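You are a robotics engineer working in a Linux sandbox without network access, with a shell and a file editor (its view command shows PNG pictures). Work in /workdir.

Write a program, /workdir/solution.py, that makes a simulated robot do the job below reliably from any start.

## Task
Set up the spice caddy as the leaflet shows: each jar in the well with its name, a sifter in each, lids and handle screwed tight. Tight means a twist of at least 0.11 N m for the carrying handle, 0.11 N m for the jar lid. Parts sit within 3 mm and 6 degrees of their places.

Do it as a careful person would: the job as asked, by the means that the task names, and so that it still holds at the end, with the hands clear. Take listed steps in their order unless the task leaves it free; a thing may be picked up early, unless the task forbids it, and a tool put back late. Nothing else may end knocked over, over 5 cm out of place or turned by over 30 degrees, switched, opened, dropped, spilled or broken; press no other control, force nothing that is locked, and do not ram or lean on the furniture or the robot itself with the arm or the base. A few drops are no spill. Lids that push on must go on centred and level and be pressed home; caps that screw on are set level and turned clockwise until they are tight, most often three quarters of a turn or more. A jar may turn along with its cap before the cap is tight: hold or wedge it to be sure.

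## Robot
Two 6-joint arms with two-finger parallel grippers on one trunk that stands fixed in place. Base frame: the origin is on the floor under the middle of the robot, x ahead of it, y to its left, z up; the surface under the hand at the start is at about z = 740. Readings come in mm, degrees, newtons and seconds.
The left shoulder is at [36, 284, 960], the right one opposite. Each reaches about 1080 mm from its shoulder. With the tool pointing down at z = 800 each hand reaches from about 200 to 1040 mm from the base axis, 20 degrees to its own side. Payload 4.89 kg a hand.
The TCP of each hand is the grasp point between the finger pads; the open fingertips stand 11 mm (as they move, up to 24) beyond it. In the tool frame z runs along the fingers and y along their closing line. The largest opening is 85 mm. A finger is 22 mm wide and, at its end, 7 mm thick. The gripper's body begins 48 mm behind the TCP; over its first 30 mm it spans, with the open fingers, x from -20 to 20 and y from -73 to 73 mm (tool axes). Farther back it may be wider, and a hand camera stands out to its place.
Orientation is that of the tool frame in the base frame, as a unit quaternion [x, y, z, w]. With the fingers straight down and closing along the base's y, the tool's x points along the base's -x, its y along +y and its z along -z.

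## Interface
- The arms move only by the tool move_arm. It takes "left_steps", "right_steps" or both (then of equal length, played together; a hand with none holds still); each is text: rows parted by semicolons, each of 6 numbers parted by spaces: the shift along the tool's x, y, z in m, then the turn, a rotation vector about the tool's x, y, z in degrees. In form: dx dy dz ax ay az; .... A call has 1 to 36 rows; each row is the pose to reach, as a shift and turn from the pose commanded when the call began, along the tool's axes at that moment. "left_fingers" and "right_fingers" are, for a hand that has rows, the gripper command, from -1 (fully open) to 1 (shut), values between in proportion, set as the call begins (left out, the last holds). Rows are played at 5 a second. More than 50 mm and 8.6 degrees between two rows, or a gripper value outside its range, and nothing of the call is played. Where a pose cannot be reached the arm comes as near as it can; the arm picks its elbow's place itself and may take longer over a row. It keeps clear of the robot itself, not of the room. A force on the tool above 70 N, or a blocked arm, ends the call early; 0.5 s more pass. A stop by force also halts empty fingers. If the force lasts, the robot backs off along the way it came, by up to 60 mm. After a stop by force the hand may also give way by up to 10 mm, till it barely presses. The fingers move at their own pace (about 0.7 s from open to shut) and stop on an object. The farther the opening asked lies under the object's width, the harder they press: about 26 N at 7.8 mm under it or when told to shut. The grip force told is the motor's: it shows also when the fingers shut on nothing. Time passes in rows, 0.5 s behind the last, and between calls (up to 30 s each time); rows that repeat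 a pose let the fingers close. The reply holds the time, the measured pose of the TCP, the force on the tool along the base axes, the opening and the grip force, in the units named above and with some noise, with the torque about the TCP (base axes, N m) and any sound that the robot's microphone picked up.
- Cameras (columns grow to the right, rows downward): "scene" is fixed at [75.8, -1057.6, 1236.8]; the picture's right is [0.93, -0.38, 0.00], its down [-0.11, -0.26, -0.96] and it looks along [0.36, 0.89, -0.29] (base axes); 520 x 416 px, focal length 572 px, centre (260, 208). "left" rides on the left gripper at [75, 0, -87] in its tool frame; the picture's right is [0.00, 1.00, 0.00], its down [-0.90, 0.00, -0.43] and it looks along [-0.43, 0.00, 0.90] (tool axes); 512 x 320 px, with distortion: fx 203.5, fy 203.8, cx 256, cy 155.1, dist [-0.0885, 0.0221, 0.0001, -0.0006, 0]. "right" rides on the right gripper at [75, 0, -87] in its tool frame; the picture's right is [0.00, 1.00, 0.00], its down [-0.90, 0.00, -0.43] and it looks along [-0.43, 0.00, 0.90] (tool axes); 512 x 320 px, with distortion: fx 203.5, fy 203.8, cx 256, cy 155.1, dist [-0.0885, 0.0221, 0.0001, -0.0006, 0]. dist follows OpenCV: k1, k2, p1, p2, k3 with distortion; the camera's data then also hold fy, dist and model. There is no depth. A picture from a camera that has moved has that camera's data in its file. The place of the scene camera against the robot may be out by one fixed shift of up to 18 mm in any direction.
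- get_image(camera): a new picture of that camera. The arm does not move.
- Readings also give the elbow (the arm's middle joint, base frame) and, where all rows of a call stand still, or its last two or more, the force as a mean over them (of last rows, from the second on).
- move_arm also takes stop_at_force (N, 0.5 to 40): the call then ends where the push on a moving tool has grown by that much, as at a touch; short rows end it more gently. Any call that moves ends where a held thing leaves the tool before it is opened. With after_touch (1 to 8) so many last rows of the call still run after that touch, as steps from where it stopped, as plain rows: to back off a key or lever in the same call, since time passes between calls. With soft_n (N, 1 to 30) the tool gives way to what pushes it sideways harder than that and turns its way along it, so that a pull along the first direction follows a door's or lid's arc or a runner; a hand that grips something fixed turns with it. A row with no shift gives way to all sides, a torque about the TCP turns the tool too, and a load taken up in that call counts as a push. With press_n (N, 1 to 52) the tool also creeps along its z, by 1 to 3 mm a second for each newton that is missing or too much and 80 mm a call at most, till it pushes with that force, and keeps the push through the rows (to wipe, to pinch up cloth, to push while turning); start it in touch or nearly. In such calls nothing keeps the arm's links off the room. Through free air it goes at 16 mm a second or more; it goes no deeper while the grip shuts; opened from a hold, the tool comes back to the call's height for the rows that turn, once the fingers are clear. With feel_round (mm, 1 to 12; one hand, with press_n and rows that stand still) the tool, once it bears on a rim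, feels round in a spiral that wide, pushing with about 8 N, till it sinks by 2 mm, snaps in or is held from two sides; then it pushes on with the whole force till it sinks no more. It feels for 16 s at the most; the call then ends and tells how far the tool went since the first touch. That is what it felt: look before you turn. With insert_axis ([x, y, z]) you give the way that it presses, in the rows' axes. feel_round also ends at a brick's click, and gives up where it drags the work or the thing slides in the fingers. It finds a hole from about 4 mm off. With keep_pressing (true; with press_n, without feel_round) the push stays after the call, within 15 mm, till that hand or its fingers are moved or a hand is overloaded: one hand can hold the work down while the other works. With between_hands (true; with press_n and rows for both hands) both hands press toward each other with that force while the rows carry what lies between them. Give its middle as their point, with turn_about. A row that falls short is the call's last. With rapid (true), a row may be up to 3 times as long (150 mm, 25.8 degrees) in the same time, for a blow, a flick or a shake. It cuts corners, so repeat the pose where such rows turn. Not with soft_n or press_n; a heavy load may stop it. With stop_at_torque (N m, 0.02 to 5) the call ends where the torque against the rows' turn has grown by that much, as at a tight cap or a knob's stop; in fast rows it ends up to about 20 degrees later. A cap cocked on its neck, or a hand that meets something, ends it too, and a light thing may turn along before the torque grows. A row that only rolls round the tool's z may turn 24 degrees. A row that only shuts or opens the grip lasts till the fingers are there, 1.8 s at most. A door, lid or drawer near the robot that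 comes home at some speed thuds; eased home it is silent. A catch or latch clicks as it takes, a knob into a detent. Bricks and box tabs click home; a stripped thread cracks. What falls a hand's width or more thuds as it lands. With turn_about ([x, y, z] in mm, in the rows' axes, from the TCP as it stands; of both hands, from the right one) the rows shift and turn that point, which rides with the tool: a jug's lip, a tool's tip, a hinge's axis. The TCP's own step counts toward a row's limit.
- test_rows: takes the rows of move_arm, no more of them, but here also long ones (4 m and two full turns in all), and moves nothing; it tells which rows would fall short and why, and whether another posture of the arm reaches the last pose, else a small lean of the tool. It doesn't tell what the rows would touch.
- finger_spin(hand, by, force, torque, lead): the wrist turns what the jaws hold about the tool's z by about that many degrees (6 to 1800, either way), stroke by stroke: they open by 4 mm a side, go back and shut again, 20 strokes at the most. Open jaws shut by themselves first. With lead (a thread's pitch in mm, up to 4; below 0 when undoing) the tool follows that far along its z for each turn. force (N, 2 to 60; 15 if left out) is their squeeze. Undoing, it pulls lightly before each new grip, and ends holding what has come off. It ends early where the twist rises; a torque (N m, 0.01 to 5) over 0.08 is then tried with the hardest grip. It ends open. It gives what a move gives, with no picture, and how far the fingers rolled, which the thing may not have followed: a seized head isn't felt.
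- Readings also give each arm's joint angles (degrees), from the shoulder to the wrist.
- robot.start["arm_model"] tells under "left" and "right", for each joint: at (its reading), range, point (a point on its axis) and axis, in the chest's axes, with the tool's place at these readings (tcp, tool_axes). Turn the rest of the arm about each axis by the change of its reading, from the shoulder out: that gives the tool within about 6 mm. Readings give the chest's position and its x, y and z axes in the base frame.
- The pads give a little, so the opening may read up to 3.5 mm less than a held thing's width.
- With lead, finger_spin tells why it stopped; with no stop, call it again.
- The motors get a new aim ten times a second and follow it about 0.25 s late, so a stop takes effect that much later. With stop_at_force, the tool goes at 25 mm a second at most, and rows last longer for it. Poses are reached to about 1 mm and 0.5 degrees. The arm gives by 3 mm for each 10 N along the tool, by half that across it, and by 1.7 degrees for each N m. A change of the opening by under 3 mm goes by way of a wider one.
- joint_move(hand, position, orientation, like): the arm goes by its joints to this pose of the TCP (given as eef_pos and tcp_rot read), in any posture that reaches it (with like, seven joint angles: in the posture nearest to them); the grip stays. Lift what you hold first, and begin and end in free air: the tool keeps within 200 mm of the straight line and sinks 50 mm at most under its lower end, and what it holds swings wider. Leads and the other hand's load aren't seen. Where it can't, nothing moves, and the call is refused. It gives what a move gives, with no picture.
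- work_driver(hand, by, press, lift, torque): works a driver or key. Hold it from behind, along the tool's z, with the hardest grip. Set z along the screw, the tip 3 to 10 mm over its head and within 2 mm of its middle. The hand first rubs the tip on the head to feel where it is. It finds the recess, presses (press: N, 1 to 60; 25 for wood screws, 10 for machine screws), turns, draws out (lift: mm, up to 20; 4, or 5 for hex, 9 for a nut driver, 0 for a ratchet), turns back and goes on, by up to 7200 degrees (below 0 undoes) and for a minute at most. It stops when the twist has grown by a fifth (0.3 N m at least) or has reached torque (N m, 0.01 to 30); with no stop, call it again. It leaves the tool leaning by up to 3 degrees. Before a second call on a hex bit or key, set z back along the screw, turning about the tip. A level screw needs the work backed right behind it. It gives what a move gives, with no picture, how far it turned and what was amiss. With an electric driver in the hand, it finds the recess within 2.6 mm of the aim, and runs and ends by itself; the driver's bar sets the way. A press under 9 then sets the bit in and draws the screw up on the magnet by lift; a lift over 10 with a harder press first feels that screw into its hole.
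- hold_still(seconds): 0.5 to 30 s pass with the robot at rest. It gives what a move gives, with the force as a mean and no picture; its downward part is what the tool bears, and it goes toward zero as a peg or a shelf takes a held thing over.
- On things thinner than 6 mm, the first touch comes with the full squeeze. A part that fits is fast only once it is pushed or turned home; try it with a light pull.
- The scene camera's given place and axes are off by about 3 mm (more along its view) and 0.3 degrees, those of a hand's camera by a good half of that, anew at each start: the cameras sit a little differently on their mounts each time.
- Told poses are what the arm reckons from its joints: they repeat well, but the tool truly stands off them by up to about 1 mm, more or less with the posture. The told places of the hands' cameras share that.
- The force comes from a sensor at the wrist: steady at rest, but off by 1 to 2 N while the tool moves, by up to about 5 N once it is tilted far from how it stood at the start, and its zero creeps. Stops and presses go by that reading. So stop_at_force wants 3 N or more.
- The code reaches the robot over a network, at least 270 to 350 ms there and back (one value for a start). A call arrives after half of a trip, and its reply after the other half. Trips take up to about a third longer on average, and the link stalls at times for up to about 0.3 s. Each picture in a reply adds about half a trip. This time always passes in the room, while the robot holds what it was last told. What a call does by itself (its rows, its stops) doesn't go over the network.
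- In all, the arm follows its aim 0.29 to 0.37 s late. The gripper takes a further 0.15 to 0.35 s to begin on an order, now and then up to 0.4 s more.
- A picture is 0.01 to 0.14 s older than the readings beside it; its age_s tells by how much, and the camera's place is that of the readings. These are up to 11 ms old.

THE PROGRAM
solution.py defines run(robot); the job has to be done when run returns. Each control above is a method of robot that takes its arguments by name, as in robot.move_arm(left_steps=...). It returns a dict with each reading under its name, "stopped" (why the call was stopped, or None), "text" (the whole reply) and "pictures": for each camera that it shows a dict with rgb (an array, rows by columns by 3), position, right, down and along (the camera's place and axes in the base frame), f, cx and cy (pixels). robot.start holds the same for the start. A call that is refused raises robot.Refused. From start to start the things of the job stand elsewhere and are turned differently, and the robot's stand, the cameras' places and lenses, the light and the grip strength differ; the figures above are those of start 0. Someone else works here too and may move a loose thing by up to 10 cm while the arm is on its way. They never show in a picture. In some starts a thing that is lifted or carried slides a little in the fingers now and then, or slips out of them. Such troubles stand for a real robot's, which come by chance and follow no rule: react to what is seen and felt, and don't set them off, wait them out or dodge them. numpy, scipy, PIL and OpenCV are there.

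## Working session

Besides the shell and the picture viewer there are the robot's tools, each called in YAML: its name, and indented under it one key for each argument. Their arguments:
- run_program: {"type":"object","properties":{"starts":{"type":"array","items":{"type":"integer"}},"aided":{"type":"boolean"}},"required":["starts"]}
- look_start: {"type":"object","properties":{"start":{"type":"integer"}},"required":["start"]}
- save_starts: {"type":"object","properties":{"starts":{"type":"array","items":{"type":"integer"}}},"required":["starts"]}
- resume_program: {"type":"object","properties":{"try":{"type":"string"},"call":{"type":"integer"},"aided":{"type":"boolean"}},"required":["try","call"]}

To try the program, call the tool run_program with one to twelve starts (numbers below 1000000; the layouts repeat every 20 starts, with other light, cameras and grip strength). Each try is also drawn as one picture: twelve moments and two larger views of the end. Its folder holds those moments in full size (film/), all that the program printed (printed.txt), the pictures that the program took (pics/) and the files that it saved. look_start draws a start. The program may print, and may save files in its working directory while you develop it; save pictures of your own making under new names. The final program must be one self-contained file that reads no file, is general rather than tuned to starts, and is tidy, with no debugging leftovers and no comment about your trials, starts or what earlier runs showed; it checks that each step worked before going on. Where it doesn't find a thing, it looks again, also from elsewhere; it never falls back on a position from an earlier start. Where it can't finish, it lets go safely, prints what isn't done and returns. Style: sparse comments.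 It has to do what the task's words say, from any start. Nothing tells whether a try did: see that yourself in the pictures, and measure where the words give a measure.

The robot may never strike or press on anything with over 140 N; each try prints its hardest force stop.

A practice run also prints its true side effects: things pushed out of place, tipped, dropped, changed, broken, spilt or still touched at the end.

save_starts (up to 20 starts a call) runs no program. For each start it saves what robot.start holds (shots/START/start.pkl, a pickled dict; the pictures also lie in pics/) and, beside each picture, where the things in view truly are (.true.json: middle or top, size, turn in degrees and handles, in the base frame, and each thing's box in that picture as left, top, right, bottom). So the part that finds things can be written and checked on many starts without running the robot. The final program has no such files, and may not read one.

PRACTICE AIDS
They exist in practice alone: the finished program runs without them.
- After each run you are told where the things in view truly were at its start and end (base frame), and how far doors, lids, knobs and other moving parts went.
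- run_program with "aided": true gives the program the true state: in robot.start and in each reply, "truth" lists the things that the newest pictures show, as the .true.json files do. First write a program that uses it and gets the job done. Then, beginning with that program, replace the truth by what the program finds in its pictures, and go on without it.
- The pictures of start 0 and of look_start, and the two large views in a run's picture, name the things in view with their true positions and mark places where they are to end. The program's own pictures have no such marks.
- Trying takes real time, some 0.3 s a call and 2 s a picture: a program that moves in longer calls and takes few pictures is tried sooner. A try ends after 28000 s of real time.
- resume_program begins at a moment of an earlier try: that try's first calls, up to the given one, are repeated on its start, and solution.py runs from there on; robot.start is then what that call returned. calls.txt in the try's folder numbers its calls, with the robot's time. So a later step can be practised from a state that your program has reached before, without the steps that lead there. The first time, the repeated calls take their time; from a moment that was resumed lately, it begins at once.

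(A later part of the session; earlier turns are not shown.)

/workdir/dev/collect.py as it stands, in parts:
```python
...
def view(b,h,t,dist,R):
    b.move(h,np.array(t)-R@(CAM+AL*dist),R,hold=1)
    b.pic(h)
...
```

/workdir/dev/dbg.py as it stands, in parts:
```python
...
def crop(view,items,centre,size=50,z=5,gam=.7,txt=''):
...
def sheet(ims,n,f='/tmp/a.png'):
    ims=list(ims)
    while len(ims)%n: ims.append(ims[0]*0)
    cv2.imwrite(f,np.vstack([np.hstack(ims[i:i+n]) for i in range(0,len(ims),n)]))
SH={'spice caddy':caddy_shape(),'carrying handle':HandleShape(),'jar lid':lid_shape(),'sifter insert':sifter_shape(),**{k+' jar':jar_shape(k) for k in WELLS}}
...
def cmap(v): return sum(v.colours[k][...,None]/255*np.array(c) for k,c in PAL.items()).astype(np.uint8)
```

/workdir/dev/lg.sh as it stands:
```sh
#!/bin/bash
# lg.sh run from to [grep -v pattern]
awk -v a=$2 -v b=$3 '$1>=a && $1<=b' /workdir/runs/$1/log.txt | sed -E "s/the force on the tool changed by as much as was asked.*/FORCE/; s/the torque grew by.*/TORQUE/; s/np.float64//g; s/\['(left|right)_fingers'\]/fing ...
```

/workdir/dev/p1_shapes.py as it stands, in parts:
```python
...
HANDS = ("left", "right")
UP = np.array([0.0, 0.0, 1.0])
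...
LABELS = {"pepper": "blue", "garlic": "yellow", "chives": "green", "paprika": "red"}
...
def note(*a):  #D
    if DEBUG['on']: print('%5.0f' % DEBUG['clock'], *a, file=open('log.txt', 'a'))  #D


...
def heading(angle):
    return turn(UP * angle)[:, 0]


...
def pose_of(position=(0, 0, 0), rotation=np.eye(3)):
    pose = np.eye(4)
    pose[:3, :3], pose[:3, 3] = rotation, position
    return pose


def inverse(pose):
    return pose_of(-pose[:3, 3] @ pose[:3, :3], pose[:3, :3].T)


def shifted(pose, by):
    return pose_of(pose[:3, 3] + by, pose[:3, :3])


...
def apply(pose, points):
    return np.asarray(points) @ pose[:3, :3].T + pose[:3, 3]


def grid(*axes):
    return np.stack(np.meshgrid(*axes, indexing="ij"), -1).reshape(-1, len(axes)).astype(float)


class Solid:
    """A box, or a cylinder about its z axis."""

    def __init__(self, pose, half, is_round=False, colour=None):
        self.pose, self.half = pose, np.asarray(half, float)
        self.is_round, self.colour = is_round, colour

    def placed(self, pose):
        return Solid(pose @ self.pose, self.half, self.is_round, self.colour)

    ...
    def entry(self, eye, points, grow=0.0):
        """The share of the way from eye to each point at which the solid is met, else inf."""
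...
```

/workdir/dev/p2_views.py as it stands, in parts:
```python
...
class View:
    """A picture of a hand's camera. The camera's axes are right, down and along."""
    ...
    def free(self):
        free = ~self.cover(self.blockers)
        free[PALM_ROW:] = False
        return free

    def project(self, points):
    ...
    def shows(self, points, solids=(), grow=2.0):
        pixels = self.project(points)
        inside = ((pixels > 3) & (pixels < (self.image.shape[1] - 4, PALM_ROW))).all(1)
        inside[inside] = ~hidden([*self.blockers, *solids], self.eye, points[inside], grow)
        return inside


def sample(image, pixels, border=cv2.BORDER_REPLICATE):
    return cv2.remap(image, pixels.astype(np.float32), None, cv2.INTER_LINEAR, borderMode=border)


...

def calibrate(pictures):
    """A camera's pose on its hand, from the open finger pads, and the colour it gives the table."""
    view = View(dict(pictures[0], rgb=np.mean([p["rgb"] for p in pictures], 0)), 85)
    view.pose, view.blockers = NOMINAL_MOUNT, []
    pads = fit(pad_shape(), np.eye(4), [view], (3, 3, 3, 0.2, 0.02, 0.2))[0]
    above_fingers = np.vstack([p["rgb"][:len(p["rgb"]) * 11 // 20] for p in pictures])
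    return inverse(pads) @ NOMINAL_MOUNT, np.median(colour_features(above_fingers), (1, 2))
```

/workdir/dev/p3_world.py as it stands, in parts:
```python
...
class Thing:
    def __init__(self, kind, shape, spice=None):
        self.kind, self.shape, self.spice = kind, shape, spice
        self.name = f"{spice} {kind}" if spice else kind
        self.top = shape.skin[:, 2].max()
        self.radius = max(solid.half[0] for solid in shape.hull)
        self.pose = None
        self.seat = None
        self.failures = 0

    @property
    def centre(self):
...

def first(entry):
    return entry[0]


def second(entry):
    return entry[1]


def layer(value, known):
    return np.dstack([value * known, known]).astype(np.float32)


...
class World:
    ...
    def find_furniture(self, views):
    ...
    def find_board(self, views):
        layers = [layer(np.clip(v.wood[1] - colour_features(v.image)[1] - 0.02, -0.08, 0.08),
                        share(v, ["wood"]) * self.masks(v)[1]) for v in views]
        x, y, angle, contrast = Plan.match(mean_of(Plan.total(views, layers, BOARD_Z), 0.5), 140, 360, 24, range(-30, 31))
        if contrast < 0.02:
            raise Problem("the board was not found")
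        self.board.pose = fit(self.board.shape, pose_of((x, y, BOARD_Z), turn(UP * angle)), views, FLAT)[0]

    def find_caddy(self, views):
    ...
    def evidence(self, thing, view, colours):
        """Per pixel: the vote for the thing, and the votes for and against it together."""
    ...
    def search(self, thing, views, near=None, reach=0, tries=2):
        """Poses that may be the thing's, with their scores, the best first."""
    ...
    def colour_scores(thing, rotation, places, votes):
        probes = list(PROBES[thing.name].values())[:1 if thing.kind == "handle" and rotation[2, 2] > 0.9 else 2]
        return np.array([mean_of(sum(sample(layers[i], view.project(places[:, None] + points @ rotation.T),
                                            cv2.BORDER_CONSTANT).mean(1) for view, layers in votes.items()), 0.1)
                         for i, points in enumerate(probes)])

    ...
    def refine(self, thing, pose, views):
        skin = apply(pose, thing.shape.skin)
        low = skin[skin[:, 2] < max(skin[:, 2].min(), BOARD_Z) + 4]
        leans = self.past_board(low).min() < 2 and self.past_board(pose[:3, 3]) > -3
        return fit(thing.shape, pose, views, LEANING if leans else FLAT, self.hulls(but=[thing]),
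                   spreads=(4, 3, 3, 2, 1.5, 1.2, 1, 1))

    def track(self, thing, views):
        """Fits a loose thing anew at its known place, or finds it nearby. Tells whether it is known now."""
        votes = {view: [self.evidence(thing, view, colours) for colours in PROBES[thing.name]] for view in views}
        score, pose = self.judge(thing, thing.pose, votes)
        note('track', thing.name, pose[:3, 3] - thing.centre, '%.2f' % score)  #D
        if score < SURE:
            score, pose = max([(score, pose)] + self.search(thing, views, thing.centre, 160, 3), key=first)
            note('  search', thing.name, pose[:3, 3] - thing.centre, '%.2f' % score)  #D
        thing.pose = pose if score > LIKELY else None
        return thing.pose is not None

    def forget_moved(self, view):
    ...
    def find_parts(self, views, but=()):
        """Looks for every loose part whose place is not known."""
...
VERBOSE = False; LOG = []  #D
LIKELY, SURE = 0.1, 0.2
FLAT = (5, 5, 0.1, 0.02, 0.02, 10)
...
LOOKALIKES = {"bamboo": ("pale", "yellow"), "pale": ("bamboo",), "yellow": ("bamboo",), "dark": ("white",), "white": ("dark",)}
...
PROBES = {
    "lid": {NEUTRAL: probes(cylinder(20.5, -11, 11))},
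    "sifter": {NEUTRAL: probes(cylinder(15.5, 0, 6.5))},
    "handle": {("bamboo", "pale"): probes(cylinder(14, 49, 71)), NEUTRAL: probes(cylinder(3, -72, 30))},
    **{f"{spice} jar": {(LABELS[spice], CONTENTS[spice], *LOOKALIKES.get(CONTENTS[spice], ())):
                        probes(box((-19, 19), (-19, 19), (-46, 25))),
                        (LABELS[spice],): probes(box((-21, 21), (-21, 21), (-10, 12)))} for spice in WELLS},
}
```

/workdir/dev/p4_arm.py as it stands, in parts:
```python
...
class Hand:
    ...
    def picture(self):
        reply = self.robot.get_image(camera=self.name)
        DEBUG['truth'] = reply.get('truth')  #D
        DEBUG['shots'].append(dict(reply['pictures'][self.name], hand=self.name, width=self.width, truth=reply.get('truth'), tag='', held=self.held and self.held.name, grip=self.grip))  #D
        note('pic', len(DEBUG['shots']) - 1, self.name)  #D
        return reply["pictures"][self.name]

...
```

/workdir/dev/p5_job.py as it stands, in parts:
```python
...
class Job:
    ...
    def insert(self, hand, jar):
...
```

```bash
cd /workdir; grep turned runs/015_start*/log.txt | grep True | cut -c9- | tr -s ' ' | tr '\n' ';'; echo; dev/lg.sh 015_start0 140 620 "plan_|turned|torque \[.*[0-9] $|TRUE hover|TRUE seated| fing |track_caddy|force .*[0-9] $" 170 | head -150
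```

```text
_start0/log.txt: 135 turned 1075 True False;_start0/log.txt: 144 turned 1082 False True;_start13/log.txt: 124 turned 1078 True False;_start13/log.txt: 135 turned 1093 False True;_start3/log.txt: 131 turned 1072 True False;_start3/log.txt: 141 turned 1089 False True;_start3/log.txt: 621 turned 465 True False;_start3/log.txt: 629 turned 469 False True;_start3/log.txt: 662 turned 467 True False;_start3/log.txt: 670 turned 470 False True;_start3/log.txt: 892 turned 465 True False;_start3/log.txt: 899 turned 469 False True;_start3/log.txt: 933 turned 464 True False;_start3/log.txt: 941 turned 468 False True;
 144 right torque [574.6 75.7 933.9] F [1.9 1.1 -0.4] Tz -0.190 w 31.6 25.4 ['8 : TORQUE
 150 pic 17 right
 150 TRUE screwed caddy [576.0, 75.0, 775.0] err [-0.1 1.4 1.0] tilt 0.1/0 yaw -89.8/-90
 150 seated handle [-0.0 0.0 -0.1] [-0.0 0.0 -0.0] 0.55 140
 162 pic 18 right
 162 track garlic jar [0.1 -0.4 -0.0] 0.10
 162 search garlic jar [0.1 -0.4 -0.0] 0.10
 162 TRUE pick garlic jar [740.0, 50.0, 802.0] err [0.5 1.5 -0.0] tilt 0.0/0 yaw 24.1/23
 177 pic 19 right
 177 grip garlic jar [-0.1 -0.1 -0.2] [-0.1 -0.9 0.0] ['0.49', '0.49'] 224
 177 TRUE held garlic jar [576.0, 24.0, 862.0] err [-0.2 0.7 1.3] tilt 1.1/0 yaw 89.9/90
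 182 right force [576.0 25.2 855.3] F [0.4 0.2 -0.2] Tz 0.030 w 44.0 26.4 ["11 : FORCE
 182 insert garlic jar short 1.6
 186 pic 20 right
 186 seated garlic jar [-0.1 -0.0 -0.1] [-0.1 0.1 0.0] 0.57 236
 191 pic 21 right
 191 track chives jar [-0.1 -0.5 -0.0] 0.24
 191 TRUE pick chives jar [630.0, -195.0, 802.0] err [0.9 1.1 0.0] tilt 0.0/0 yaw 62.6/62
 204 right [] [590.9 44.1 1063.6] F [0.6 -1.0 -0.6] Tz 0.030 w 0.0 18.6 ['heard: thud', '13 : the held thing left the tool; the commanded pose is now the measured one']
 204 SETBACK the chives jar slipped out of the fingers
 211 pic 22 left
 211 pic 23 right
 214 pic 24 left
 214 pic 25 right
 217 pic 26 left
 217 pic 27 right
 220 pic 28 left
 220 pic 29 right
 224 pic 30 left
 224 pic 31 right
 227 pic 32 left
 227 pic 33 right
 227 find_caddy [576.0 77.0 787.6] 0.62 5271
 227 found [('caddy', [576, 77, 788], 0), ('pepper jar', [662, 267, 802], 0), ('chives jar', [645, -187, 774], 90), ('paprika jar', [704, -16, 802], 0), ('sifter', [715, 
 247 pic 34 right
 247 track chives jar [0.3 -2.2 0.0] 0.21
 247 TRUE pick chives jar [644.0, -188.0, 774.0] err [1.1 -1.5 -0.0] tilt 90.0/90 yaw 73.4/19
 258 pic 35 right
 258 grip chives jar [1.0 -0.0 0.1] [0.0 0.4 -0.1] ['0.43', '0.43'] 109
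 258 TRUE held chives jar [646.0, -194.0, 822.0] err [0.8 -1.3 0.1] tilt 90.3/90 yaw 124.3/19
 265 pic 36 right
 265 grip chives jar [1.3 -0.1 -0.2] [0.0 -1.9 -0.1] ['0.43', '0.44'] 116
 265 TRUE held chives jar [600.0, -185.0, 830.0] err [-0.6 0.9 0.8] tilt 2.0/1 yaw -19.8/70
 269 right force [591.6 -180.8 804.7] F [-2.4 -0.9 -2.8] Tz 0.270 w 44.0 25.7 ["7 : FORCE
 269 put_aside chives jar [600.0 -184.0 802.0] left 6.3
 276 pic 37 right
 276 track chives jar [-0.1 0.7 -0.0] 0.25
 276 TRUE pick chives jar [599.0, -184.0, 802.0] err [0.9 0.7 -0.0] tilt 0.0/0 yaw -19.9/70
 291 pic 38 right
 291 grip chives jar [-0.4 -0.1 0.2] [-0.0 -0.5 0.0] ['0.46', '0.48'] 224
 291 TRUE held chives jar [576.0, 129.0, 862.0] err [0.5 -0.3 0.1] tilt 0.6/0 yaw -89.8/0
 297 right force [575.1 126.6 854.7] F [0.2 -0.1 -0.1] Tz 0.010 w 44.0 26.1 ["11 : FORCE
 297 insert chives jar short 1.4
 300 pic 39 right
 300 seated chives jar [-0.1 0.3 1.1] [-0.0 -0.1 0.0] 0.57 236
 309 pic 40 left
 309 track pepper jar [-0.5 -0.4 0.0] 0.22
 309 TRUE pick pepper jar [661.0, 265.0, 802.0] err [0.9 1.5 0.0] tilt 0.0/0 yaw 57.4/59
 323 pic 41 left
 323 grip pepper jar [0.1 0.0 -0.2] [-0.0 -1.1 -0.0] ['0.48', '0.48'] 225
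 323 TRUE held pepper jar [575.0, -53.0, 864.0] err [0.2 1.6 0.6] tilt 0.8/0 yaw 90.2/91
 329 left force [578.4 -50.3 853.7] F [0.8 0.0 0.6] Tz 0.010 w 44.4 25.5 ["11 : FORCE
 329 insert pepper jar short 2.9
 332 pic 42 left
 332 grip pepper jar [0.1 0.0 -0.2] [-0.0 -0.1 -0.0] ['0.48', '0.48'] 226
 332 TRUE held pepper jar [577.0, -50.0, 859.0] err [0.5 1.7 1.6] tilt 0.9/1 yaw 90.0/91
 338 left force [578.1 -50.7 853.9] F [0.8 0.4 0.9] Tz 0.010 w 44.0 25.7 ["11 : FORCE
 338 insert pepper jar short 3.4
 341 pic 43 left
 341 grip pepper jar [0.0 0.0 -0.1] [0.0 -0.1 0.0] ['0.47', '0.46'] 226
 341 TRUE held pepper jar [576.0, -50.0, 859.0] err [0.5 1.0 1.0] tilt 0.4/1 yaw 90.5/91
 347 left force [578.9 -50.2 853.9] F [0.9 -0.7 1.0] Tz 0.000 w 44.0 25.8 ["11 : FORCE
 347 insert pepper jar short 3.7
 351 pic 44 left
 351 grip pepper jar [0.0 0.0 -0.0] [-0.0 0.0 0.0] ['0.47', '0.47'] 226
 351 TRUE held pepper jar [576.0, -50.0, 859.0] err [0.7 1.6 1.1] tilt 0.4/1 yaw 90.0/91
 356 left force [578.4 -50.7 853.7] F [0.5 -0.2 0.7] Tz -0.010 w 44.0 25.7 ["11 : FORCE
 356 insert pepper jar short 3.2
 358 SETBACK the pepper jar does not go in
 361 pic 45 left
 361 grip pepper jar [-0.0 -0.0 0.0] [-0.0 0.0 -0.0] ['0.44', '0.47'] 226
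 361 TRUE held pepper jar [577.0, -50.0, 909.0] err [1.0 1.4 1.2] tilt 0.7/1 yaw 90.5/91
 365 pic 46 left
 365 grip pepper jar [0.1 0.0 -0.0] [-0.0 0.1 0.0] ['0.47', '0.47'] 226
 365 TRUE held pepper jar [579.0, -186.0, 831.0] err [0.4 1.1 1.6] tilt 0.1/1 yaw 99.8/100
 369 left force [581.5 -184.9 843.7] F [0.9 -0.2 0.3] Tz 0.010 w 44.0 25.3 ["7 : FORCE
 369 put_aside pepper jar [580.0 -184.0 802.0] left 6.7
 379 pic 47 right
 379 track pepper jar [-0.7 -0.5 0.0] 0.26
 379 TRUE pick pepper jar [579.0, -186.0, 802.0] err [0.3 1.5 0.0] tilt 0.0/0 yaw 100.7/100
 390 right [] [579.2 -185.1 892.8] F [0.3 0.3 -1.1] Tz -0.010 w 0.0 20.3 ['4 : the held thing left the tool; the commanded pose is now the measured one']
 390 SETBACK the pepper jar slipped out of the fingers
 396 pic 48 left
 396 pic 49 right
 400 pic 50 left
 400 pic 51 right
 403 pic 52 left
 403 pic 53 right
 406 pic 54 left
 406 pic 55 right
 409 pic 56 left
 409 pic 57 right
 412 pic 58 left
 412 pic 59 right
 412 find_caddy [576.0 77.1 787.8] 0.61 6316
 412 found [('caddy', [576, 77, 788], 0), ('pepper jar', [579, -179, 802], 0), ('paprika jar', [704, -16, 802], 0), ('sifter', [715, 400, 759], 0), ('sifter', [534, 462, 
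 429 pic 60 right
 429 track pepper jar [0.1 -0.6 0.0] 0.26
 429 TRUE pick pepper jar [578.0, -181.0, 802.0] err [1.0 1.2 0.0] tilt 0.0/0 yaw 11.0/100
 441 pic 61 right
 441 grip pepper jar [-0.0 0.0 -0.3] [0.0 -0.8 -0.0] ['0.49', '0.50'] 224
 441 TRUE held pepper jar [576.0, -50.0, 862.0] err [0.6 1.1 1.5] tilt 0.7/0 yaw 0.1/89
 446 right force [576.8 -50.4 853.7] F [0.5 -0.4 -0.2] Tz 0.020 w 44.0 25.3 ["11 : FORCE
 446 insert pepper jar short 2.4
 450 pic 62 right
 450 seated pepper jar [-0.5 -0.4 0.8] [0.2 -0.0 0.0] 0.54 236
 453 pic 63 right
 453 track paprika jar [-0.1 -0.5 -0.0] 0.21
 453 TRUE pick paprika jar [703.0, -18.0, 802.0] err [0.8 1.3 0.0] tilt 0.0/0 yaw 93.3/-177
 467 pic 64 right
 467 grip paprika jar [0.6 -0.0 2.4] [-0.0 -0.5 -0.0] ['0.42', '0.50'] 227
 467 TRUE held paprika jar [576.0, 202.0, 859.0] err [-0.2 0.1 1.2] tilt 0.4/1 yaw 89.8/180
 473 right force [576.1 202.1 857.4] F [0.6 0.2 -0.4] Tz 0.020 w 44.0 26.1 ["11 : FORCE
 473 insert paprika jar short 1.8
 477 pic 65 right
 477 seated paprika jar [-0.3 -0.1 -0.0] [0.2 -0.1 0.1] 0.57 236
 486 pic 66 left
 486 track sifter [-0.1 -0.2 0.0] 0.35
 486 TRUE pick sifter [468.0, 325.0, 747.0] err [0.3 1.6 -0.0] tilt 0.0/0 yaw 0.0/82
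 499 pic 67 left
 499 grip sifter [1.4 -0.0 0.1] [0.0 0.0 -0.0] ['0.18', '0.18'] 40
 499 TRUE held sifter [575.0, 21.0, 930.0] err [-0.0 0.8 2.7] tilt 0.6/1 yaw 70.1/149
 499 SETBACK the sifter does not sit well in the fingers
 503 pic 68 left
 503 grip sifter [1.6 -0.0 0.1] [0.0 0.0 0.0] ['0.28', '0.30'] 39
 503 TRUE held sifter [576.0, 21.0, 980.0] err [-0.4 0.5 2.8] tilt 0.6/1 yaw 70.1/149
 507 pic 69 left
 507 grip sifter [2.6 -0.0 -0.9] [0.0 -6.4 -0.0] ['0.42', '0.52'] 39
 507 TRUE held sifter [720.0, 14.0, 786.0] err [-0.9 -2.0 4.1] tilt 6.3/0 yaw 80.1/159
 510 left force [721.8 21.6 786.5] F [1.2 0.1 0.4] Tz 0.020 w 34.4 25.8 ["5 : FORCE
 510 put_aside sifter [720.0 16.0 759.0] left 10.6
 524 pic 70 right
 524 track sifter [1.4 2.2 0.0] 0.45
 524 TRUE pick sifter [721.0, 17.0, 759.0] err [0.4 1.2 0.0] tilt 0.0/0 yaw 80.0/159
 536 pic 71 right
 536 grip sifter [-0.6 -0.0 0.0] [0.0 0.0 -0.0] ['0.33', '0.32'] 42
 536 TRUE held sifter [575.0, 25.0, 935.0] err [-0.2 1.6 -0.3] tilt 0.2/1 yaw 130.0/-151
 541 insert sifter short -1.5
 544 pic 72 right
 544 seated sifter [0.4 0.5 -0.3] [-0.0 0.0 0.0] 0.37 61
```

```bash
cd /workdir; dev/lg.sh 015_start13 130 215 "turned|torque \[.*[0-9] $|TRUE hover|TRUE seated| fing |track_caddy|force .*[0-9] $" 170
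```

```text
 135 left torque [478.6 88.9 930.8] F [1.3 0.5 0.3] Tz -0.220 w 31.7 28.8 ['12 : TORQUE
 140 pic 17 left
 140 TRUE screwed caddy [486.0, 93.0, 774.0] err [-0.2 -0.1 0.5] tilt 4.1/4 yaw 47.8/48
 140 seated handle [0.0 -0.0 -0.1] [0.0 0.0 -0.0] 0.53 140
 144 plan_pick garlic jar left ((70.0), (33.01608165764573)) tilt 0
 150 pic 18 left
 150 track garlic jar [-0.6 -1.0 -0.0] 0.04
 150 search garlic jar [-0.6 -1.0 -0.0] 0.04
 154 pic 19 left
 157 pic 20 left
 159 pic 21 left
 159 track garlic jar [-0.3 0.2 0.0] 0.09
 159 search garlic jar [-0.3 0.2 0.0] 0.09
 159 SETBACK the garlic jar is not where it was
 166 pic 22 left
 166 pic 23 right
 169 pic 24 left
 169 pic 25 right
 172 pic 26 left
 172 pic 27 right
 175 pic 28 left
 175 pic 29 right
 178 pic 30 left
 178 pic 31 right
 180 pic 32 left
 180 pic 33 right
 180 find_caddy [484.5 94.7 785.2] 0.63 3908
 180 found [('caddy', [484, 95, 785], 4), ('pepper jar', [748, 355, 802], 0), ('garlic jar', [670, 230, 802], 0), ('chives jar', [684, 155, 802], 0), ('paprika jar', [812
 180 plan_pick garlic jar left ((70.0), (33.235489938796356)) tilt 0
 201 pic 34 left
 201 track garlic jar [-0.5 -1.1 0.0] 0.06
 201 search garlic jar [-0.5 -1.1 0.0] 0.06
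 205 pic 35 left
 208 pic 36 left
 210 pic 37 left
 210 track garlic jar [0.1 -0.3 0.0] 0.08
 210 search garlic jar [0.1 -0.3 0.0] 0.08
 210 SETBACK the garlic jar is not where it was
```

```bash
cd /workdir; cat dev/data.py; cat > /tmp/v.py <<'E'
import sys; sys.path.insert(0,'/workdir/dev')
from dbg import *
def load(r):
    S=pickle.load(open(f'/workdir/runs/{r}/shots.pkl','rb'))
    M={h:calibrate([p for p in S if p['hand']==h][:6]) for h in HANDS}
    V=[]
    for p in S:
        v=View(p,p['width'],*M[p['hand']]);v.p=p;V.append(v)
    return V
V0=load('015_start0');V3=load('015_start3');V13=load('015_start13')
ims=[]
for V in (V0,V3):
    k=[v for v in V if v.p['held']=='sifter']
    for v in k[:5]:
        P=v.tool@v.p['grip'];ims.append(crop(v,[(SH['sifter insert'],P)],P[:3,3],45,3.3))
sheet(ims,5)
v=V13[18];a=np.hstack([v.image[...,::-1].astype(np.uint8),cmap(v)]);v=V0[18];b=np.hstack([v.image[...,::-1].astype(np.uint8),cmap(v)])
cv2.imwrite('/tmp/b.png',cv2.resize(np.vstack([a,b]),None,fx=1.5,fy=1.5))
E
python3 /tmp/v.py
```

```text
import pickle,glob,numpy as np,json
def runs(): return sorted(glob.glob('/workdir/runs/01[23]_start*/shots.pkl'),key=lambda f:int(f.split('start')[1].split('/')[0]))
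def load(f):
    S=pickle.load(open(f,'rb')); n=int(f.split('start')[1].split('/')[0]); T={}
    for p in S:
        for t in p['truth'] or []:
            if 'tilt' in t: T[(t['name'],round(t['centre'][0]/1),round(t['centre'][1]/1))]=t
    for g in glob.glob(f'/workdir/shots/{n%20}/pics/*.true.json'):
        for t in json.load(open(g))['things']:
            if 'board' in t['name'] or 'leaf' in t['name']: T[(t['name'],0,0)]=t
    out=[]
    for t in T.values():
        if not any(o['name']==t['name'] and np.linalg.norm(np.subtract(o['centre'],t['centre']))<8 for o in out): out.append(t)
    return n,S,out
```

View /tmp/a.png

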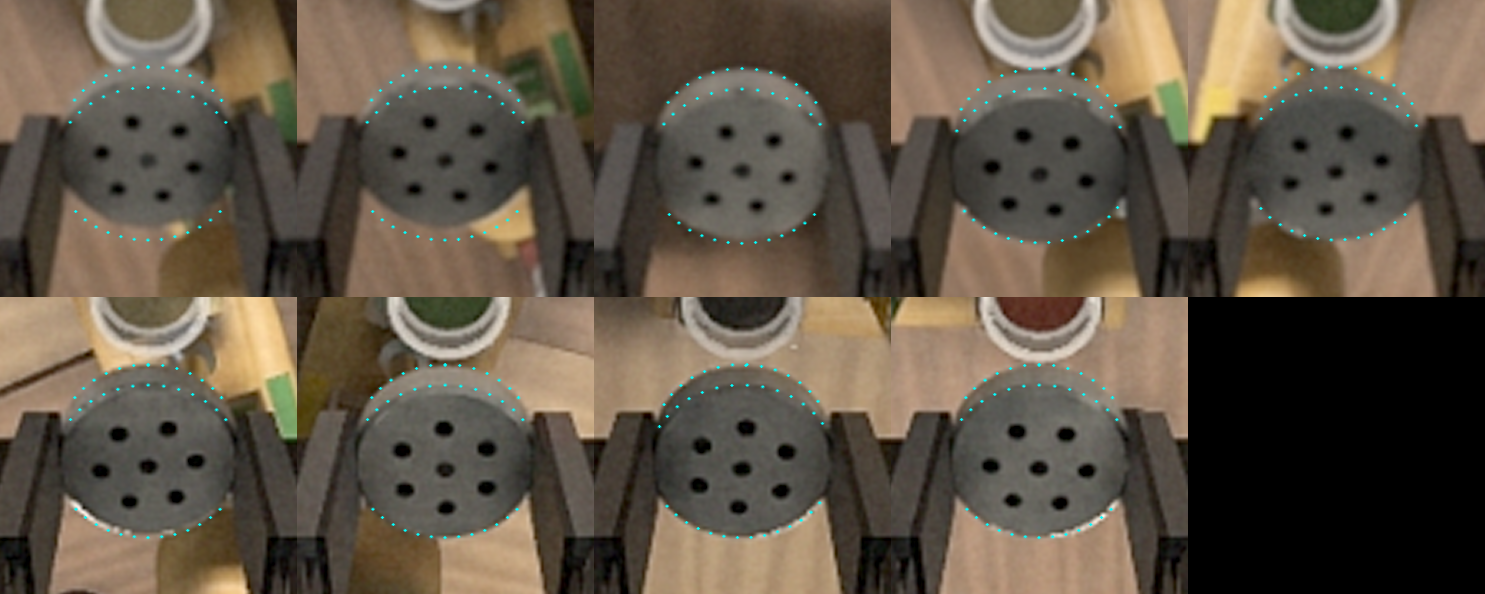

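View /tmp/b.png

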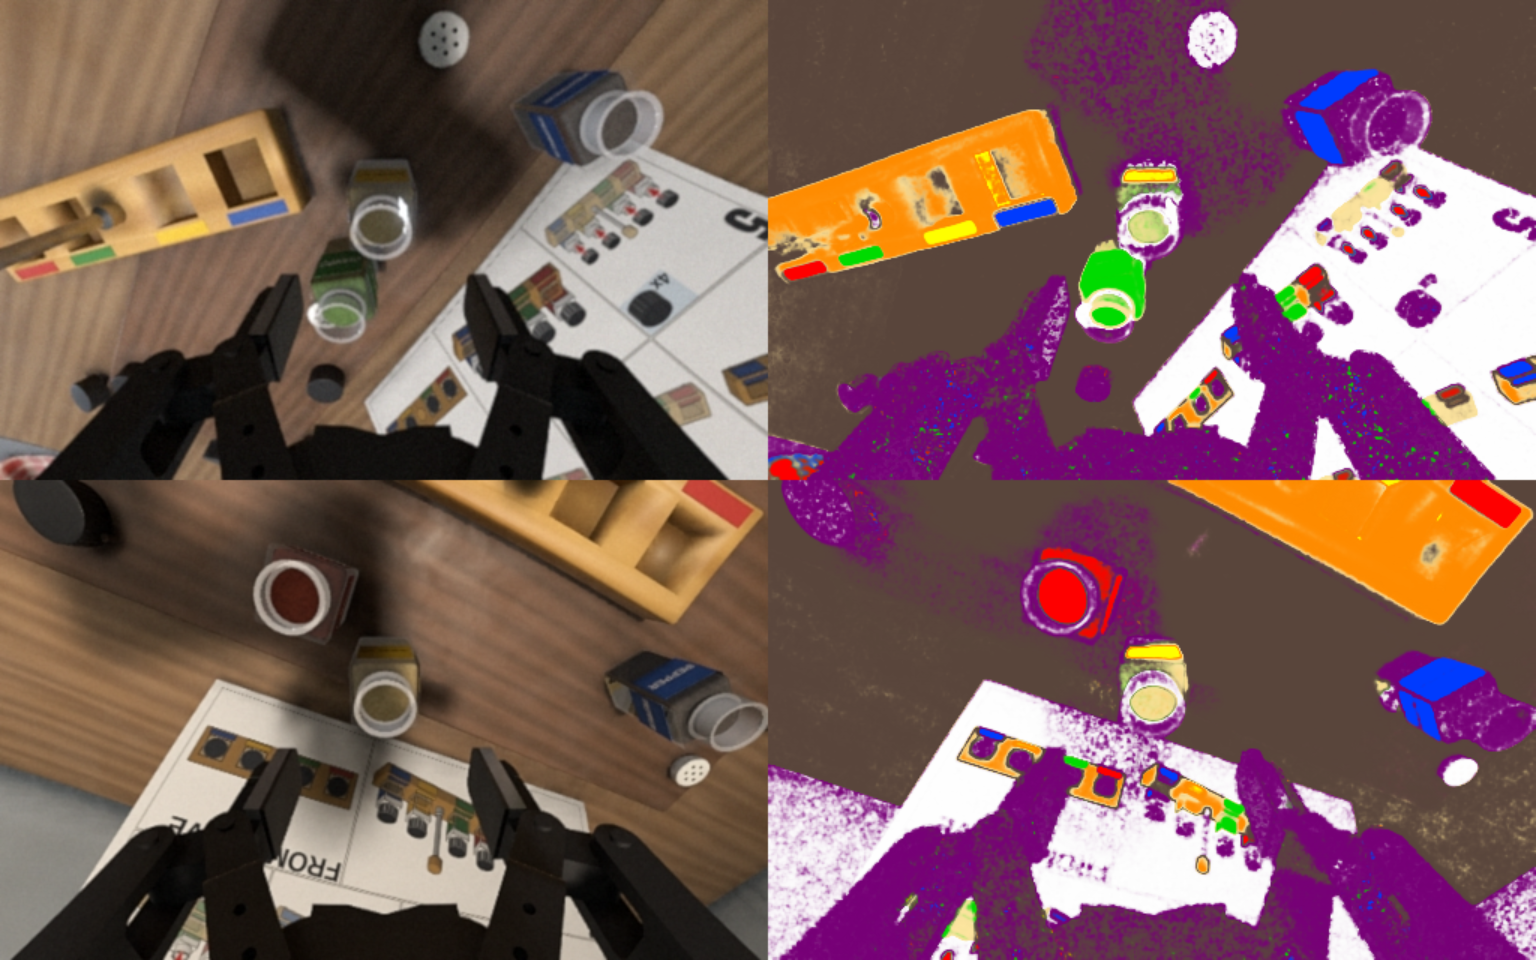

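```bash
cd /workdir; cat >> dev/dbg.py <<'E'
def loadrun(r):
    S=pickle.load(open(f'/workdir/runs/{r}/shots.pkl','rb'))
    M={h:calibrate([p for p in S if p['hand']==h][:6]) for h in HANDS}
    V=[]
    for i,p in enumerate(S):
        v=View(p,p['width'],*M[p['hand']]);v.p=p;v.n=i;V.append(v)
    return V
E
cat > /tmp/v.py <<'E'
import sys; sys.path.insert(0,'/workdir/dev')
from dbg import *
V=loadrun('015_start3')
ims=[]
for v in [V[v.n+1] for v in V if v.p['held']=='sifter']:
    ims.append(crop(v,[],apply(v.tool,(0,0,80)),50,3.6))
k=[v for v in V if v.p['held']=='lid']
for v in [k[0],k[2],k[3],k[4]]:
    P=v.tool@v.p['grip'];ims.append(crop(v,[(SH['jar lid'],P)],apply(v.tool,(0,0,50)),60,3))
for v in [V[v.n+1] for v in k if V[v.n+1].p['held'] is None][:4]:
    ims.append(crop(v,[],apply(v.tool,(0,0,80)),50,3.6))
sheet(ims,4)
E
python3 /tmp/v.py
```

```text
(no output)
```

View /tmp/a.png

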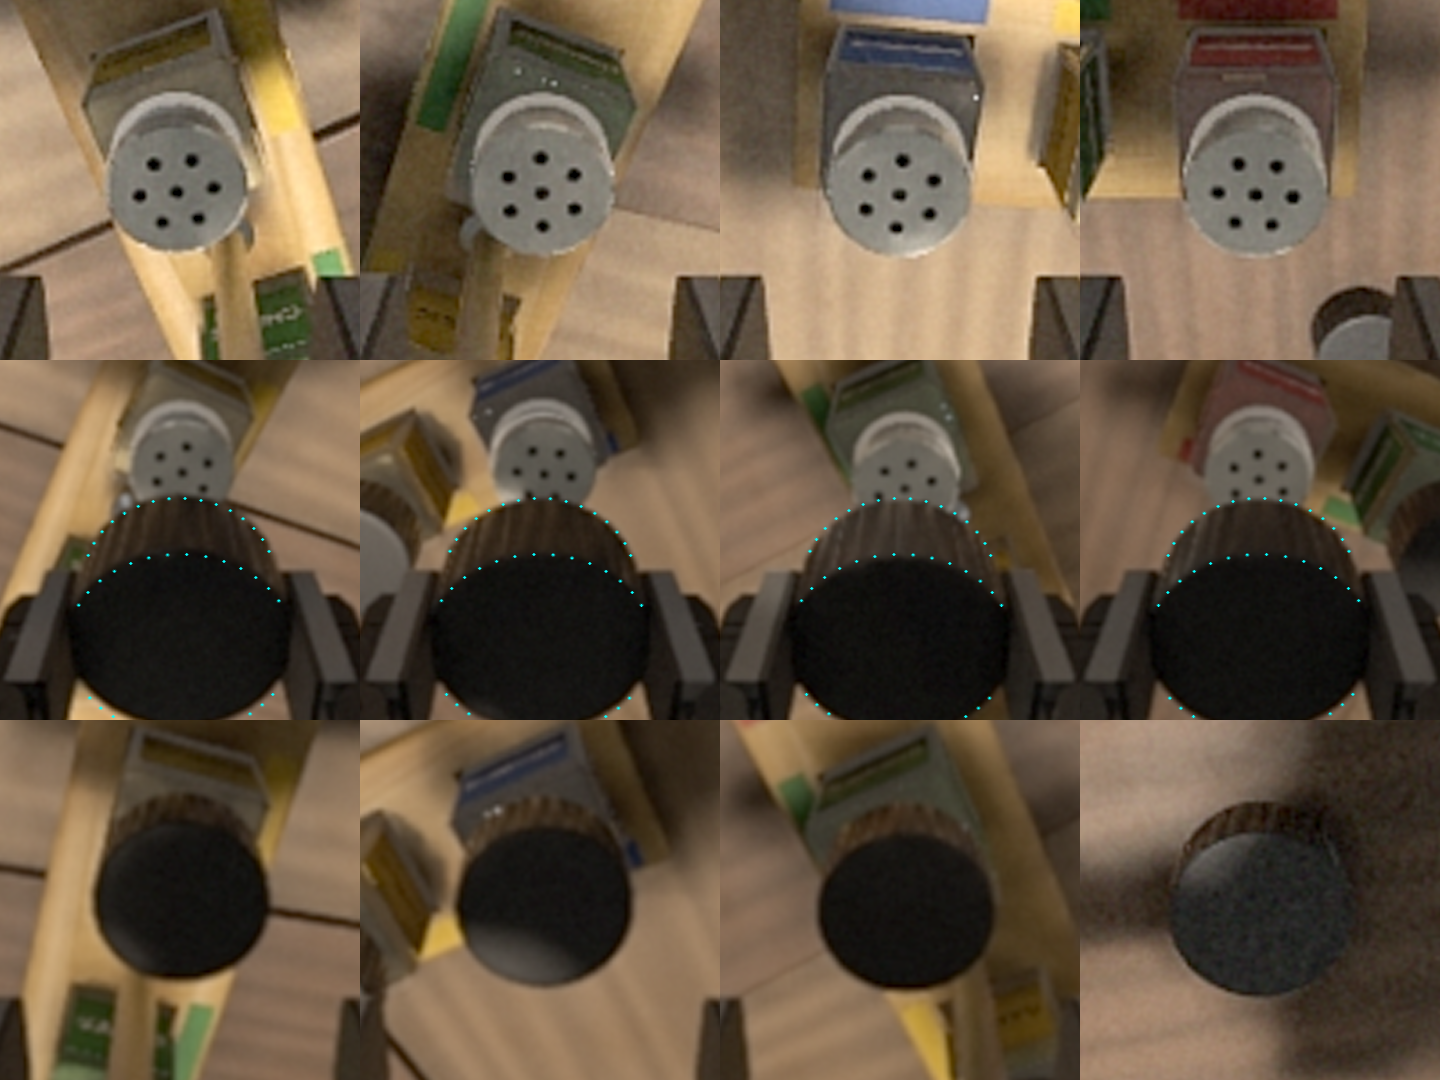

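```bash
cd /workdir/dev; cat ev1.py; cat > /tmp/v.py <<'E'
import sys; sys.path.insert(0,'/workdir/dev')
from dbg import *
V=loadrun('015_start13')
w=World();S=V[:12];w.find_furniture(S);w.find_board(S);w.find_caddy(S);w.find_parts(S)
for vs,tag in ((S,'survey'),([V[18]],'hover'),(V[19:22],'about')):
  for j in w.jars:
    keep=j.pose
    for k in w.jars:
        P=k.pose; 
        if k is not j: k.pose=None
        vv=sorted(vs,key=lambda v:np.linalg.norm(v.eye-P[:3,3])+300*(not v.shows(P[None,:3,3])[0]))[:5]
        votes={v:[w.evidence(j,v,c) for c in PROBES[j.name]] for v in vv}
        pose,agree,count=w.refine(j,P,vv)
        print(tag if k is w.jars[0] else '',j.spice[:3],'on',k.spice[:3],w.colour_scores(j,pose[:3,:3],pose[None,:3,3],votes)[:,0],'%.2f'%agree,end=' |')
        k.pose=P
    print()
E
python3 /tmp/v.py
```

```text
from dbg import *
import time
sel=[int(a) for a in sys.argv[1:] if a.isdigit()];p3_world.VERBOSE='v' in sys.argv
NM={'handle':'carrying handle','lid':'jar lid','sifter':'sifter insert','caddy':'spice caddy'}
for f in runs():
    if sel and int(f.split('start')[1].split('/')[0]) not in sel: continue
    n,S,T=load(f); t0=time.time();V,M=mkviews(S);B=board_of(n,T);LOG.clear()
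    w=World();w.find_furniture(V[:8]);w.find_board(V[:8]);ok=w.find_caddy(V[:8]);t1=time.time();w.find_parts(V[:8])
    pickle.dump(w,open(f'/tmp/w{n}.pkl','wb'))
    lf=[t for t in T if 'leaf' in t['name']]
    print(n,'t %.1f %.1f'%(t1-t0,time.time()-t1),'leaf',w.leaflet and lf and w.leaflet[0].pose[:2,3]-lf[0]['centre'][:2],ok)
    for t in T:
        if t['name'] not in SH: continue
        c=[p for p in w.known() if NM.get(p.name,p.name)==t['name']]
        if not c: print('   MISSING',t['name'],t['centre']);continue
        p=min(c,key=lambda p:np.linalg.norm(p.centre-t['centre']));e=p.centre-t['centre']-UP*12*(p.kind=='caddy')
        dy=wrap(bearing(p.pose[:3,0])-t['yaw'],90 if p.kind=='jar' else 360) if p.kind in('jar','caddy') and t['tilt']<10 else 0
        if np.linalg.norm(e)>5 or abs(p.tilt-t['tilt'])>10 or abs(dy)>5: print('   ',t['name'],t['centre'],t['tilt'],e,'tilt %.0f dyaw %.1f'%(p.tilt,dy))
    good=[s for nm,s,P in LOG if any(np.linalg.norm(P[:3,3]-t['centre'])<15 and t['name']==NM.get(nm,nm) for t in T)]
    print('    min good %.2f'%min(good),'bad',[(nm,round(float(s),2)) for nm,s,P in LOG if s not in good and s>.05])
survey pep on pep [0.91 0.31] 0.49 | pep on gar [0.13 0.00] 0.45 | pep on chi [0.15 0.00] 0.48 | pep on pap [0.08 0.04] 0.47 |
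survey gar on pep [0.00 0.00] 0.49 | gar on gar [0.67 0.10] 0.45 | gar on chi [0.20 0.00] 0.48 | gar on pap [0.04 0.00] 0.47 |
survey chi on pep [0.01 0.01] 0.49 | chi on gar [0.01 0.01] 0.45 | chi on chi [0.60 0.53] 0.48 | chi on pap [0.03 0.03] 0.47 |
survey pap on pep [0.00 0.01] 0.49 | pap on gar [0.00 0.00] 0.45 | pap on chi [0.00 0.00] 0.48 | pap on pap [0.73 0.73] 0.47 |
hover pep on pep [0.81 0.34] 0.49 | pep on gar [0.45 0.00] 0.48 | pep on chi [0.05 0.00] 0.56 | pep on pap [0.00 0.00] 0.00 |
hover gar on pep [0.00 0.00] 0.49 | gar on gar [0.28 0.06] 0.48 | gar on chi [0.15 0.00] 0.51 | gar on pap [0.00 0.00] 0.00 |
hover chi on pep [0.01 0.01] 0.49 | chi on gar [0.07 0.04] 0.48 | chi on chi [0.63 0.54] 0.56 | chi on pap [0.00 0.00] 0.00 |
hover pap on pep [0.00 0.01] 0.49 | pap on gar [0.00 0.00] 0.48 | pap on chi [0.00 0.00] 0.56 | pap on pap [0.00 0.00] 0.00 |
about pep on pep [0.87 0.41] 0.51 | pep on gar [0.21 0.00] 0.48 | pep on chi [0.12 0.00] 0.51 | pep on pap [0.07 0.03] 0.47 |
about gar on pep [0.00 0.00] 0.51 | gar on gar [0.56 0.06] 0.48 | gar on chi [0.17 0.00] 0.51 | gar on pap [0.01 0.00] 0.47 |
about chi on pep [0.01 0.01] 0.51 | chi on gar [0.05 0.03] 0.48 | chi on chi [0.61 0.55] 0.51 | chi on pap [0.02 0.02] 0.47 |
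about pap on pep [0.00 0.01] 0.51 | pap on gar [0.00 0.00] 0.48 | pap on chi [0.00 0.00] 0.51 | pap on pap [0.80 0.82] 0.47 |
```

```bash
cd /workdir/dev; cp -r /workdir/dev /workdir/dev_bak1; cat > /tmp/ed.py <<'E'
def sub(f, a, b, n=1):
    s=open('/workdir/dev/'+f).read()
    assert s.count(a)>=1, (f, a[:60])
    assert n!=1 or s.count(a)==1, ('multi', f, a[:60])
    open('/workdir/dev/'+f,'w').write(s.replace(a,b))
def between(f, a, b, new):
    """replace from the start of a up to (not including) b"""
    s=open('/workdir/dev/'+f).read()
    assert s.count(a)==1, (f,a,s.count(a))
    i=s.index(a); j=s.index(b,i+1) if b else len(s)
    open('/workdir/dev/'+f,'w').write(s[:i]+new+s[j:])
E
cp /tmp/ed.py /workdir/dev/ed.py; cat > /tmp/e1.py <<'E'
import sys; sys.path.insert(0,'/workdir/dev')
from ed import *
sub('p2_views.py','''def calibrate(pictures):''','''def fit_holes(pose, view, reach=5.0):
    """Shifts a sifter in its own plane onto the holes in the picture. Returns the pose and how dark they are."""
    light = np.log(cv2.GaussianBlur(view.image.mean(2), (0, 0), 1.0) + 6)
    dark = cv2.morphologyEx(light, cv2.MORPH_BLACKHAT, np.ones((9, 9))) * view.free()
    steps = np.arange(-reach, reach + 0.1, 0.25)
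    shifts, found = grid(steps, steps, [0]), []
    for angle in range(0, 60, 3):
        holes = np.array([7 * UP] + [7 * UP + 9.6 * heading(angle + 60 * i) for i in range(6)])
        values = sample(dark, view.project(apply(pose, shifts[:, None] + holes)), cv2.BORDER_CONSTANT)
        merit = np.sqrt(values).sum(1)
        found.append((merit.max(), shifts[merit.argmax()], holes))
    _, shift, holes = max(found, key=first)
    pose = pose @ pose_of(shift)
    at, between = (sample(dark, view.project(apply(pose, points))[None])[0] for points in (holes, (holes[0] + holes[1:]) / 2))
    return pose, np.median(at) - np.median(between)


def calibrate(pictures):''')
between('p3_world.py','def first(entry)','def layer(','')
sub('p1_shapes.py','''class Solid:''','''def first(entry):
    return entry[0]


def second(entry):
    return entry[1]


class Solid:''')
sub('p3_world.py','''(LABELS[spice],): probes''','''(LABELS[spice], *LOOKALIKES.get(LABELS[spice], ())): probes''')
sub('p3_world.py','''        if score < SURE:
            score, pose = max([(score, pose)] + self.search(thing, views, thing.centre, 160, 3), key=first)
            note('  search', thing.name, pose[:3, 3] - thing.centre, '%.2f' % score)  #D
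        thing.pose = pose if score > LIKELY else None
        return thing.pose is not None
''','''        if score < (FAINT if np.linalg.norm(pose[:3, 3] - thing.centre) < 3 else SURE):
            score, pose = max([(score, pose)] + self.search(thing, views, thing.centre, 160, 3), key=first)
            note('  search', thing.name, pose[:3, 3] - thing.centre, '%.2f' % score)  #D
            if score < LIKELY:
                return False
        thing.pose = pose
        return True
''')
sub('p3_world.py','Tells whether it is known now.','Tells whether it was seen.')
sub('p3_world.py','LIKELY, SURE = 0.1, 0.2','FAINT, LIKELY, SURE = 0.05, 0.1, 0.2')
sub('p3_world.py','''        self.failures = 0
''','''        self.failures = 0
        self.turned, self.tight = 0.0, False
''')
E
python3 /tmp/e1.py; cat > /tmp/v2.py <<'E'
import sys; sys.path.insert(0,'/workdir/dev')
from dbg import *
import time
ims=[]
for r in ('015_start0','015_start3'):
  V=loadrun(r)
  for v in V:
    if v.p['held']=='sifter':
        t=time.time();P=v.tool@v.p['grip'];Q,d=fit_holes(P,v);print(r,v.n,'held',(inverse(v.tool)@Q)[:3,3],v.p['grip'][:3,3],'%.2f'%d,'%.2f'%(time.time()-t))
    elif v.n and V[v.n-1].p['held']=='sifter' or v.p['held']=='lid':
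        if v.p['held']: v.blockers+=[s.placed(v.tool@v.p['grip']) for s in SH['jar lid'].hull]
        T=[t for t in v.p['truth'] if t['name']=='sifter insert']
        if not T: continue
        t=min(T,key=lambda t:np.linalg.norm(v.tool[:2,3]-t['centre'][:2]));P=pose_of(t['centre'])
        Q,d=fit_holes(P,v);print(r,v.n,v.p['held'],Q[:3,3]-P[:3,3],'%.2f'%d, 'off: %.2f %.2f'%(fit_holes(shifted(P,v.tool[:3,0]*35),v)[1],fit_holes(shifted(P,v.tool[:3,1]*35),v)[1]))
E
python3 /tmp/v2.py | awk 'NR<8||NR>30'; python3 /tmp/v.py | grep "gar on pep"
```

```text
015_start0 67 held [ 1.75  0.00 24.47] [ 0.00  0.00 24.47] 0.86 0.06
015_start0 68 held [ 1.75  0.00 24.47] [ 0.00  0.00 24.47] 0.92 0.05
015_start0 69 held [ 1.62 -0.01 24.59] [ 1.62 -0.01 24.59] 0.89 0.05
015_start0 70 None [0.75 1.50 0.00] 0.63 off: 0.02 -0.00
015_start0 71 held [-0.90  0.06 24.47] [ 0.00  0.00 24.47] 1.23 0.05
015_start0 72 None [0.00 1.50 0.00] 0.71 off: 0.15 0.05
015_start0 74 held [-0.79 -0.05 24.47] [ 0.00  0.00 24.47] 1.00 0.05
015_start0 99 held [-0.48 -0.13 24.47] [ 0.00  0.00 24.47] 1.14 0.05
015_start0 100 None [0.75 1.50 0.00] 0.73 off: 0.00 0.01
015_start0 101 held [-0.24 -0.06 24.47] [-0.00  0.00 24.47] 1.15 0.05
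015_start0 102 held [-0.24 -0.06 24.47] [-0.00  0.00 24.47] 1.14 0.05
015_start0 103 held [-0.48 -0.13 24.47] [-0.00  0.00 24.47] 1.15 0.05
015_start0 104 None [1.50 1.00 0.00] 0.65 off: 0.00 0.07
015_start0 105 held [ 0.06 -0.24 24.47] [-0.00  0.00 24.47] 1.05 0.05
015_start3 38 held [ 0.00  0.00 24.47] [-0.00  0.00 24.47] 1.43 0.05
015_start3 39 None [0.50 0.75 0.00] 1.04 off: 0.05 -0.03
015_start3 43 held [-0.75  0.00 24.47] [ 0.00  0.00 24.47] 1.49 0.05
015_start3 44 None [-1.75  0.25  0.00] 0.99 off: 0.05 0.03
015_start3 46 held [-0.55 -0.11 24.47] [-0.00 -0.00 24.47] 1.53 0.05
015_start3 47 None [-0.75 -0.25  0.00] 1.04 off: -0.09 0.07
015_start3 49 held [-0.50  0.00 24.47] [ 0.00  0.00 24.47] 1.54 0.05
015_start3 50 None [-0.75  0.25  0.00] 0.94 off: 0.18 0.03
015_start3 52 lid [0.75 0.75 0.00] 0.52 off: 0.16 -0.01
015_start3 53 lid [1.00 1.25 0.00] 0.50 off: 0.15 -0.00
015_start3 56 lid [0.25 1.75 0.00] 0.54 off: 0.03 0.02
015_start3 64 lid [-0.50  0.50  0.00] -0.00 off: 0.10 0.10
015_start3 67 lid [-0.50 -0.50  0.00] 0.31 off: 0.03 0.09
015_start3 68 lid [-1.00  0.00  0.00] 0.10 off: 0.02 -0.08
015_start3 69 lid [-0.25  0.00  0.00] 0.32 off: 0.03 -0.01
015_start3 70 lid [-1.00  0.00  0.00] 0.26 off: 0.07 0.04
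015_start3 71 lid [0.00 0.75 0.00] 0.42 off: 0.02 0.10
015_start3 72 lid [-5.00 -5.00  0.00] 0.00 off: 0.00 0.00
015_start3 74 lid [-1.25  0.25  0.00] 0.87 off: 0.07 -0.01
015_start3 75 lid [-1.75  0.25  0.00] 0.68 off: 0.13 0.03
survey gar on pep [0.00 0.00] 0.49 | gar on gar [0.67 0.18] 0.45 | gar on chi [0.20 0.00] 0.48 | gar on pap [0.04 0.00] 0.47 |
hover gar on pep [0.00 0.00] 0.49 | gar on gar [0.28 0.11] 0.48 | gar on chi [0.15 0.00] 0.51 | gar on pap [0.00 0.00] 0.00 |
about gar on pep [0.00 0.00] 0.51 | gar on gar [0.56 0.15] 0.48 | gar on chi [0.17 0.00] 0.51 | gar on pap [0.01 0.00] 0.47 |
```

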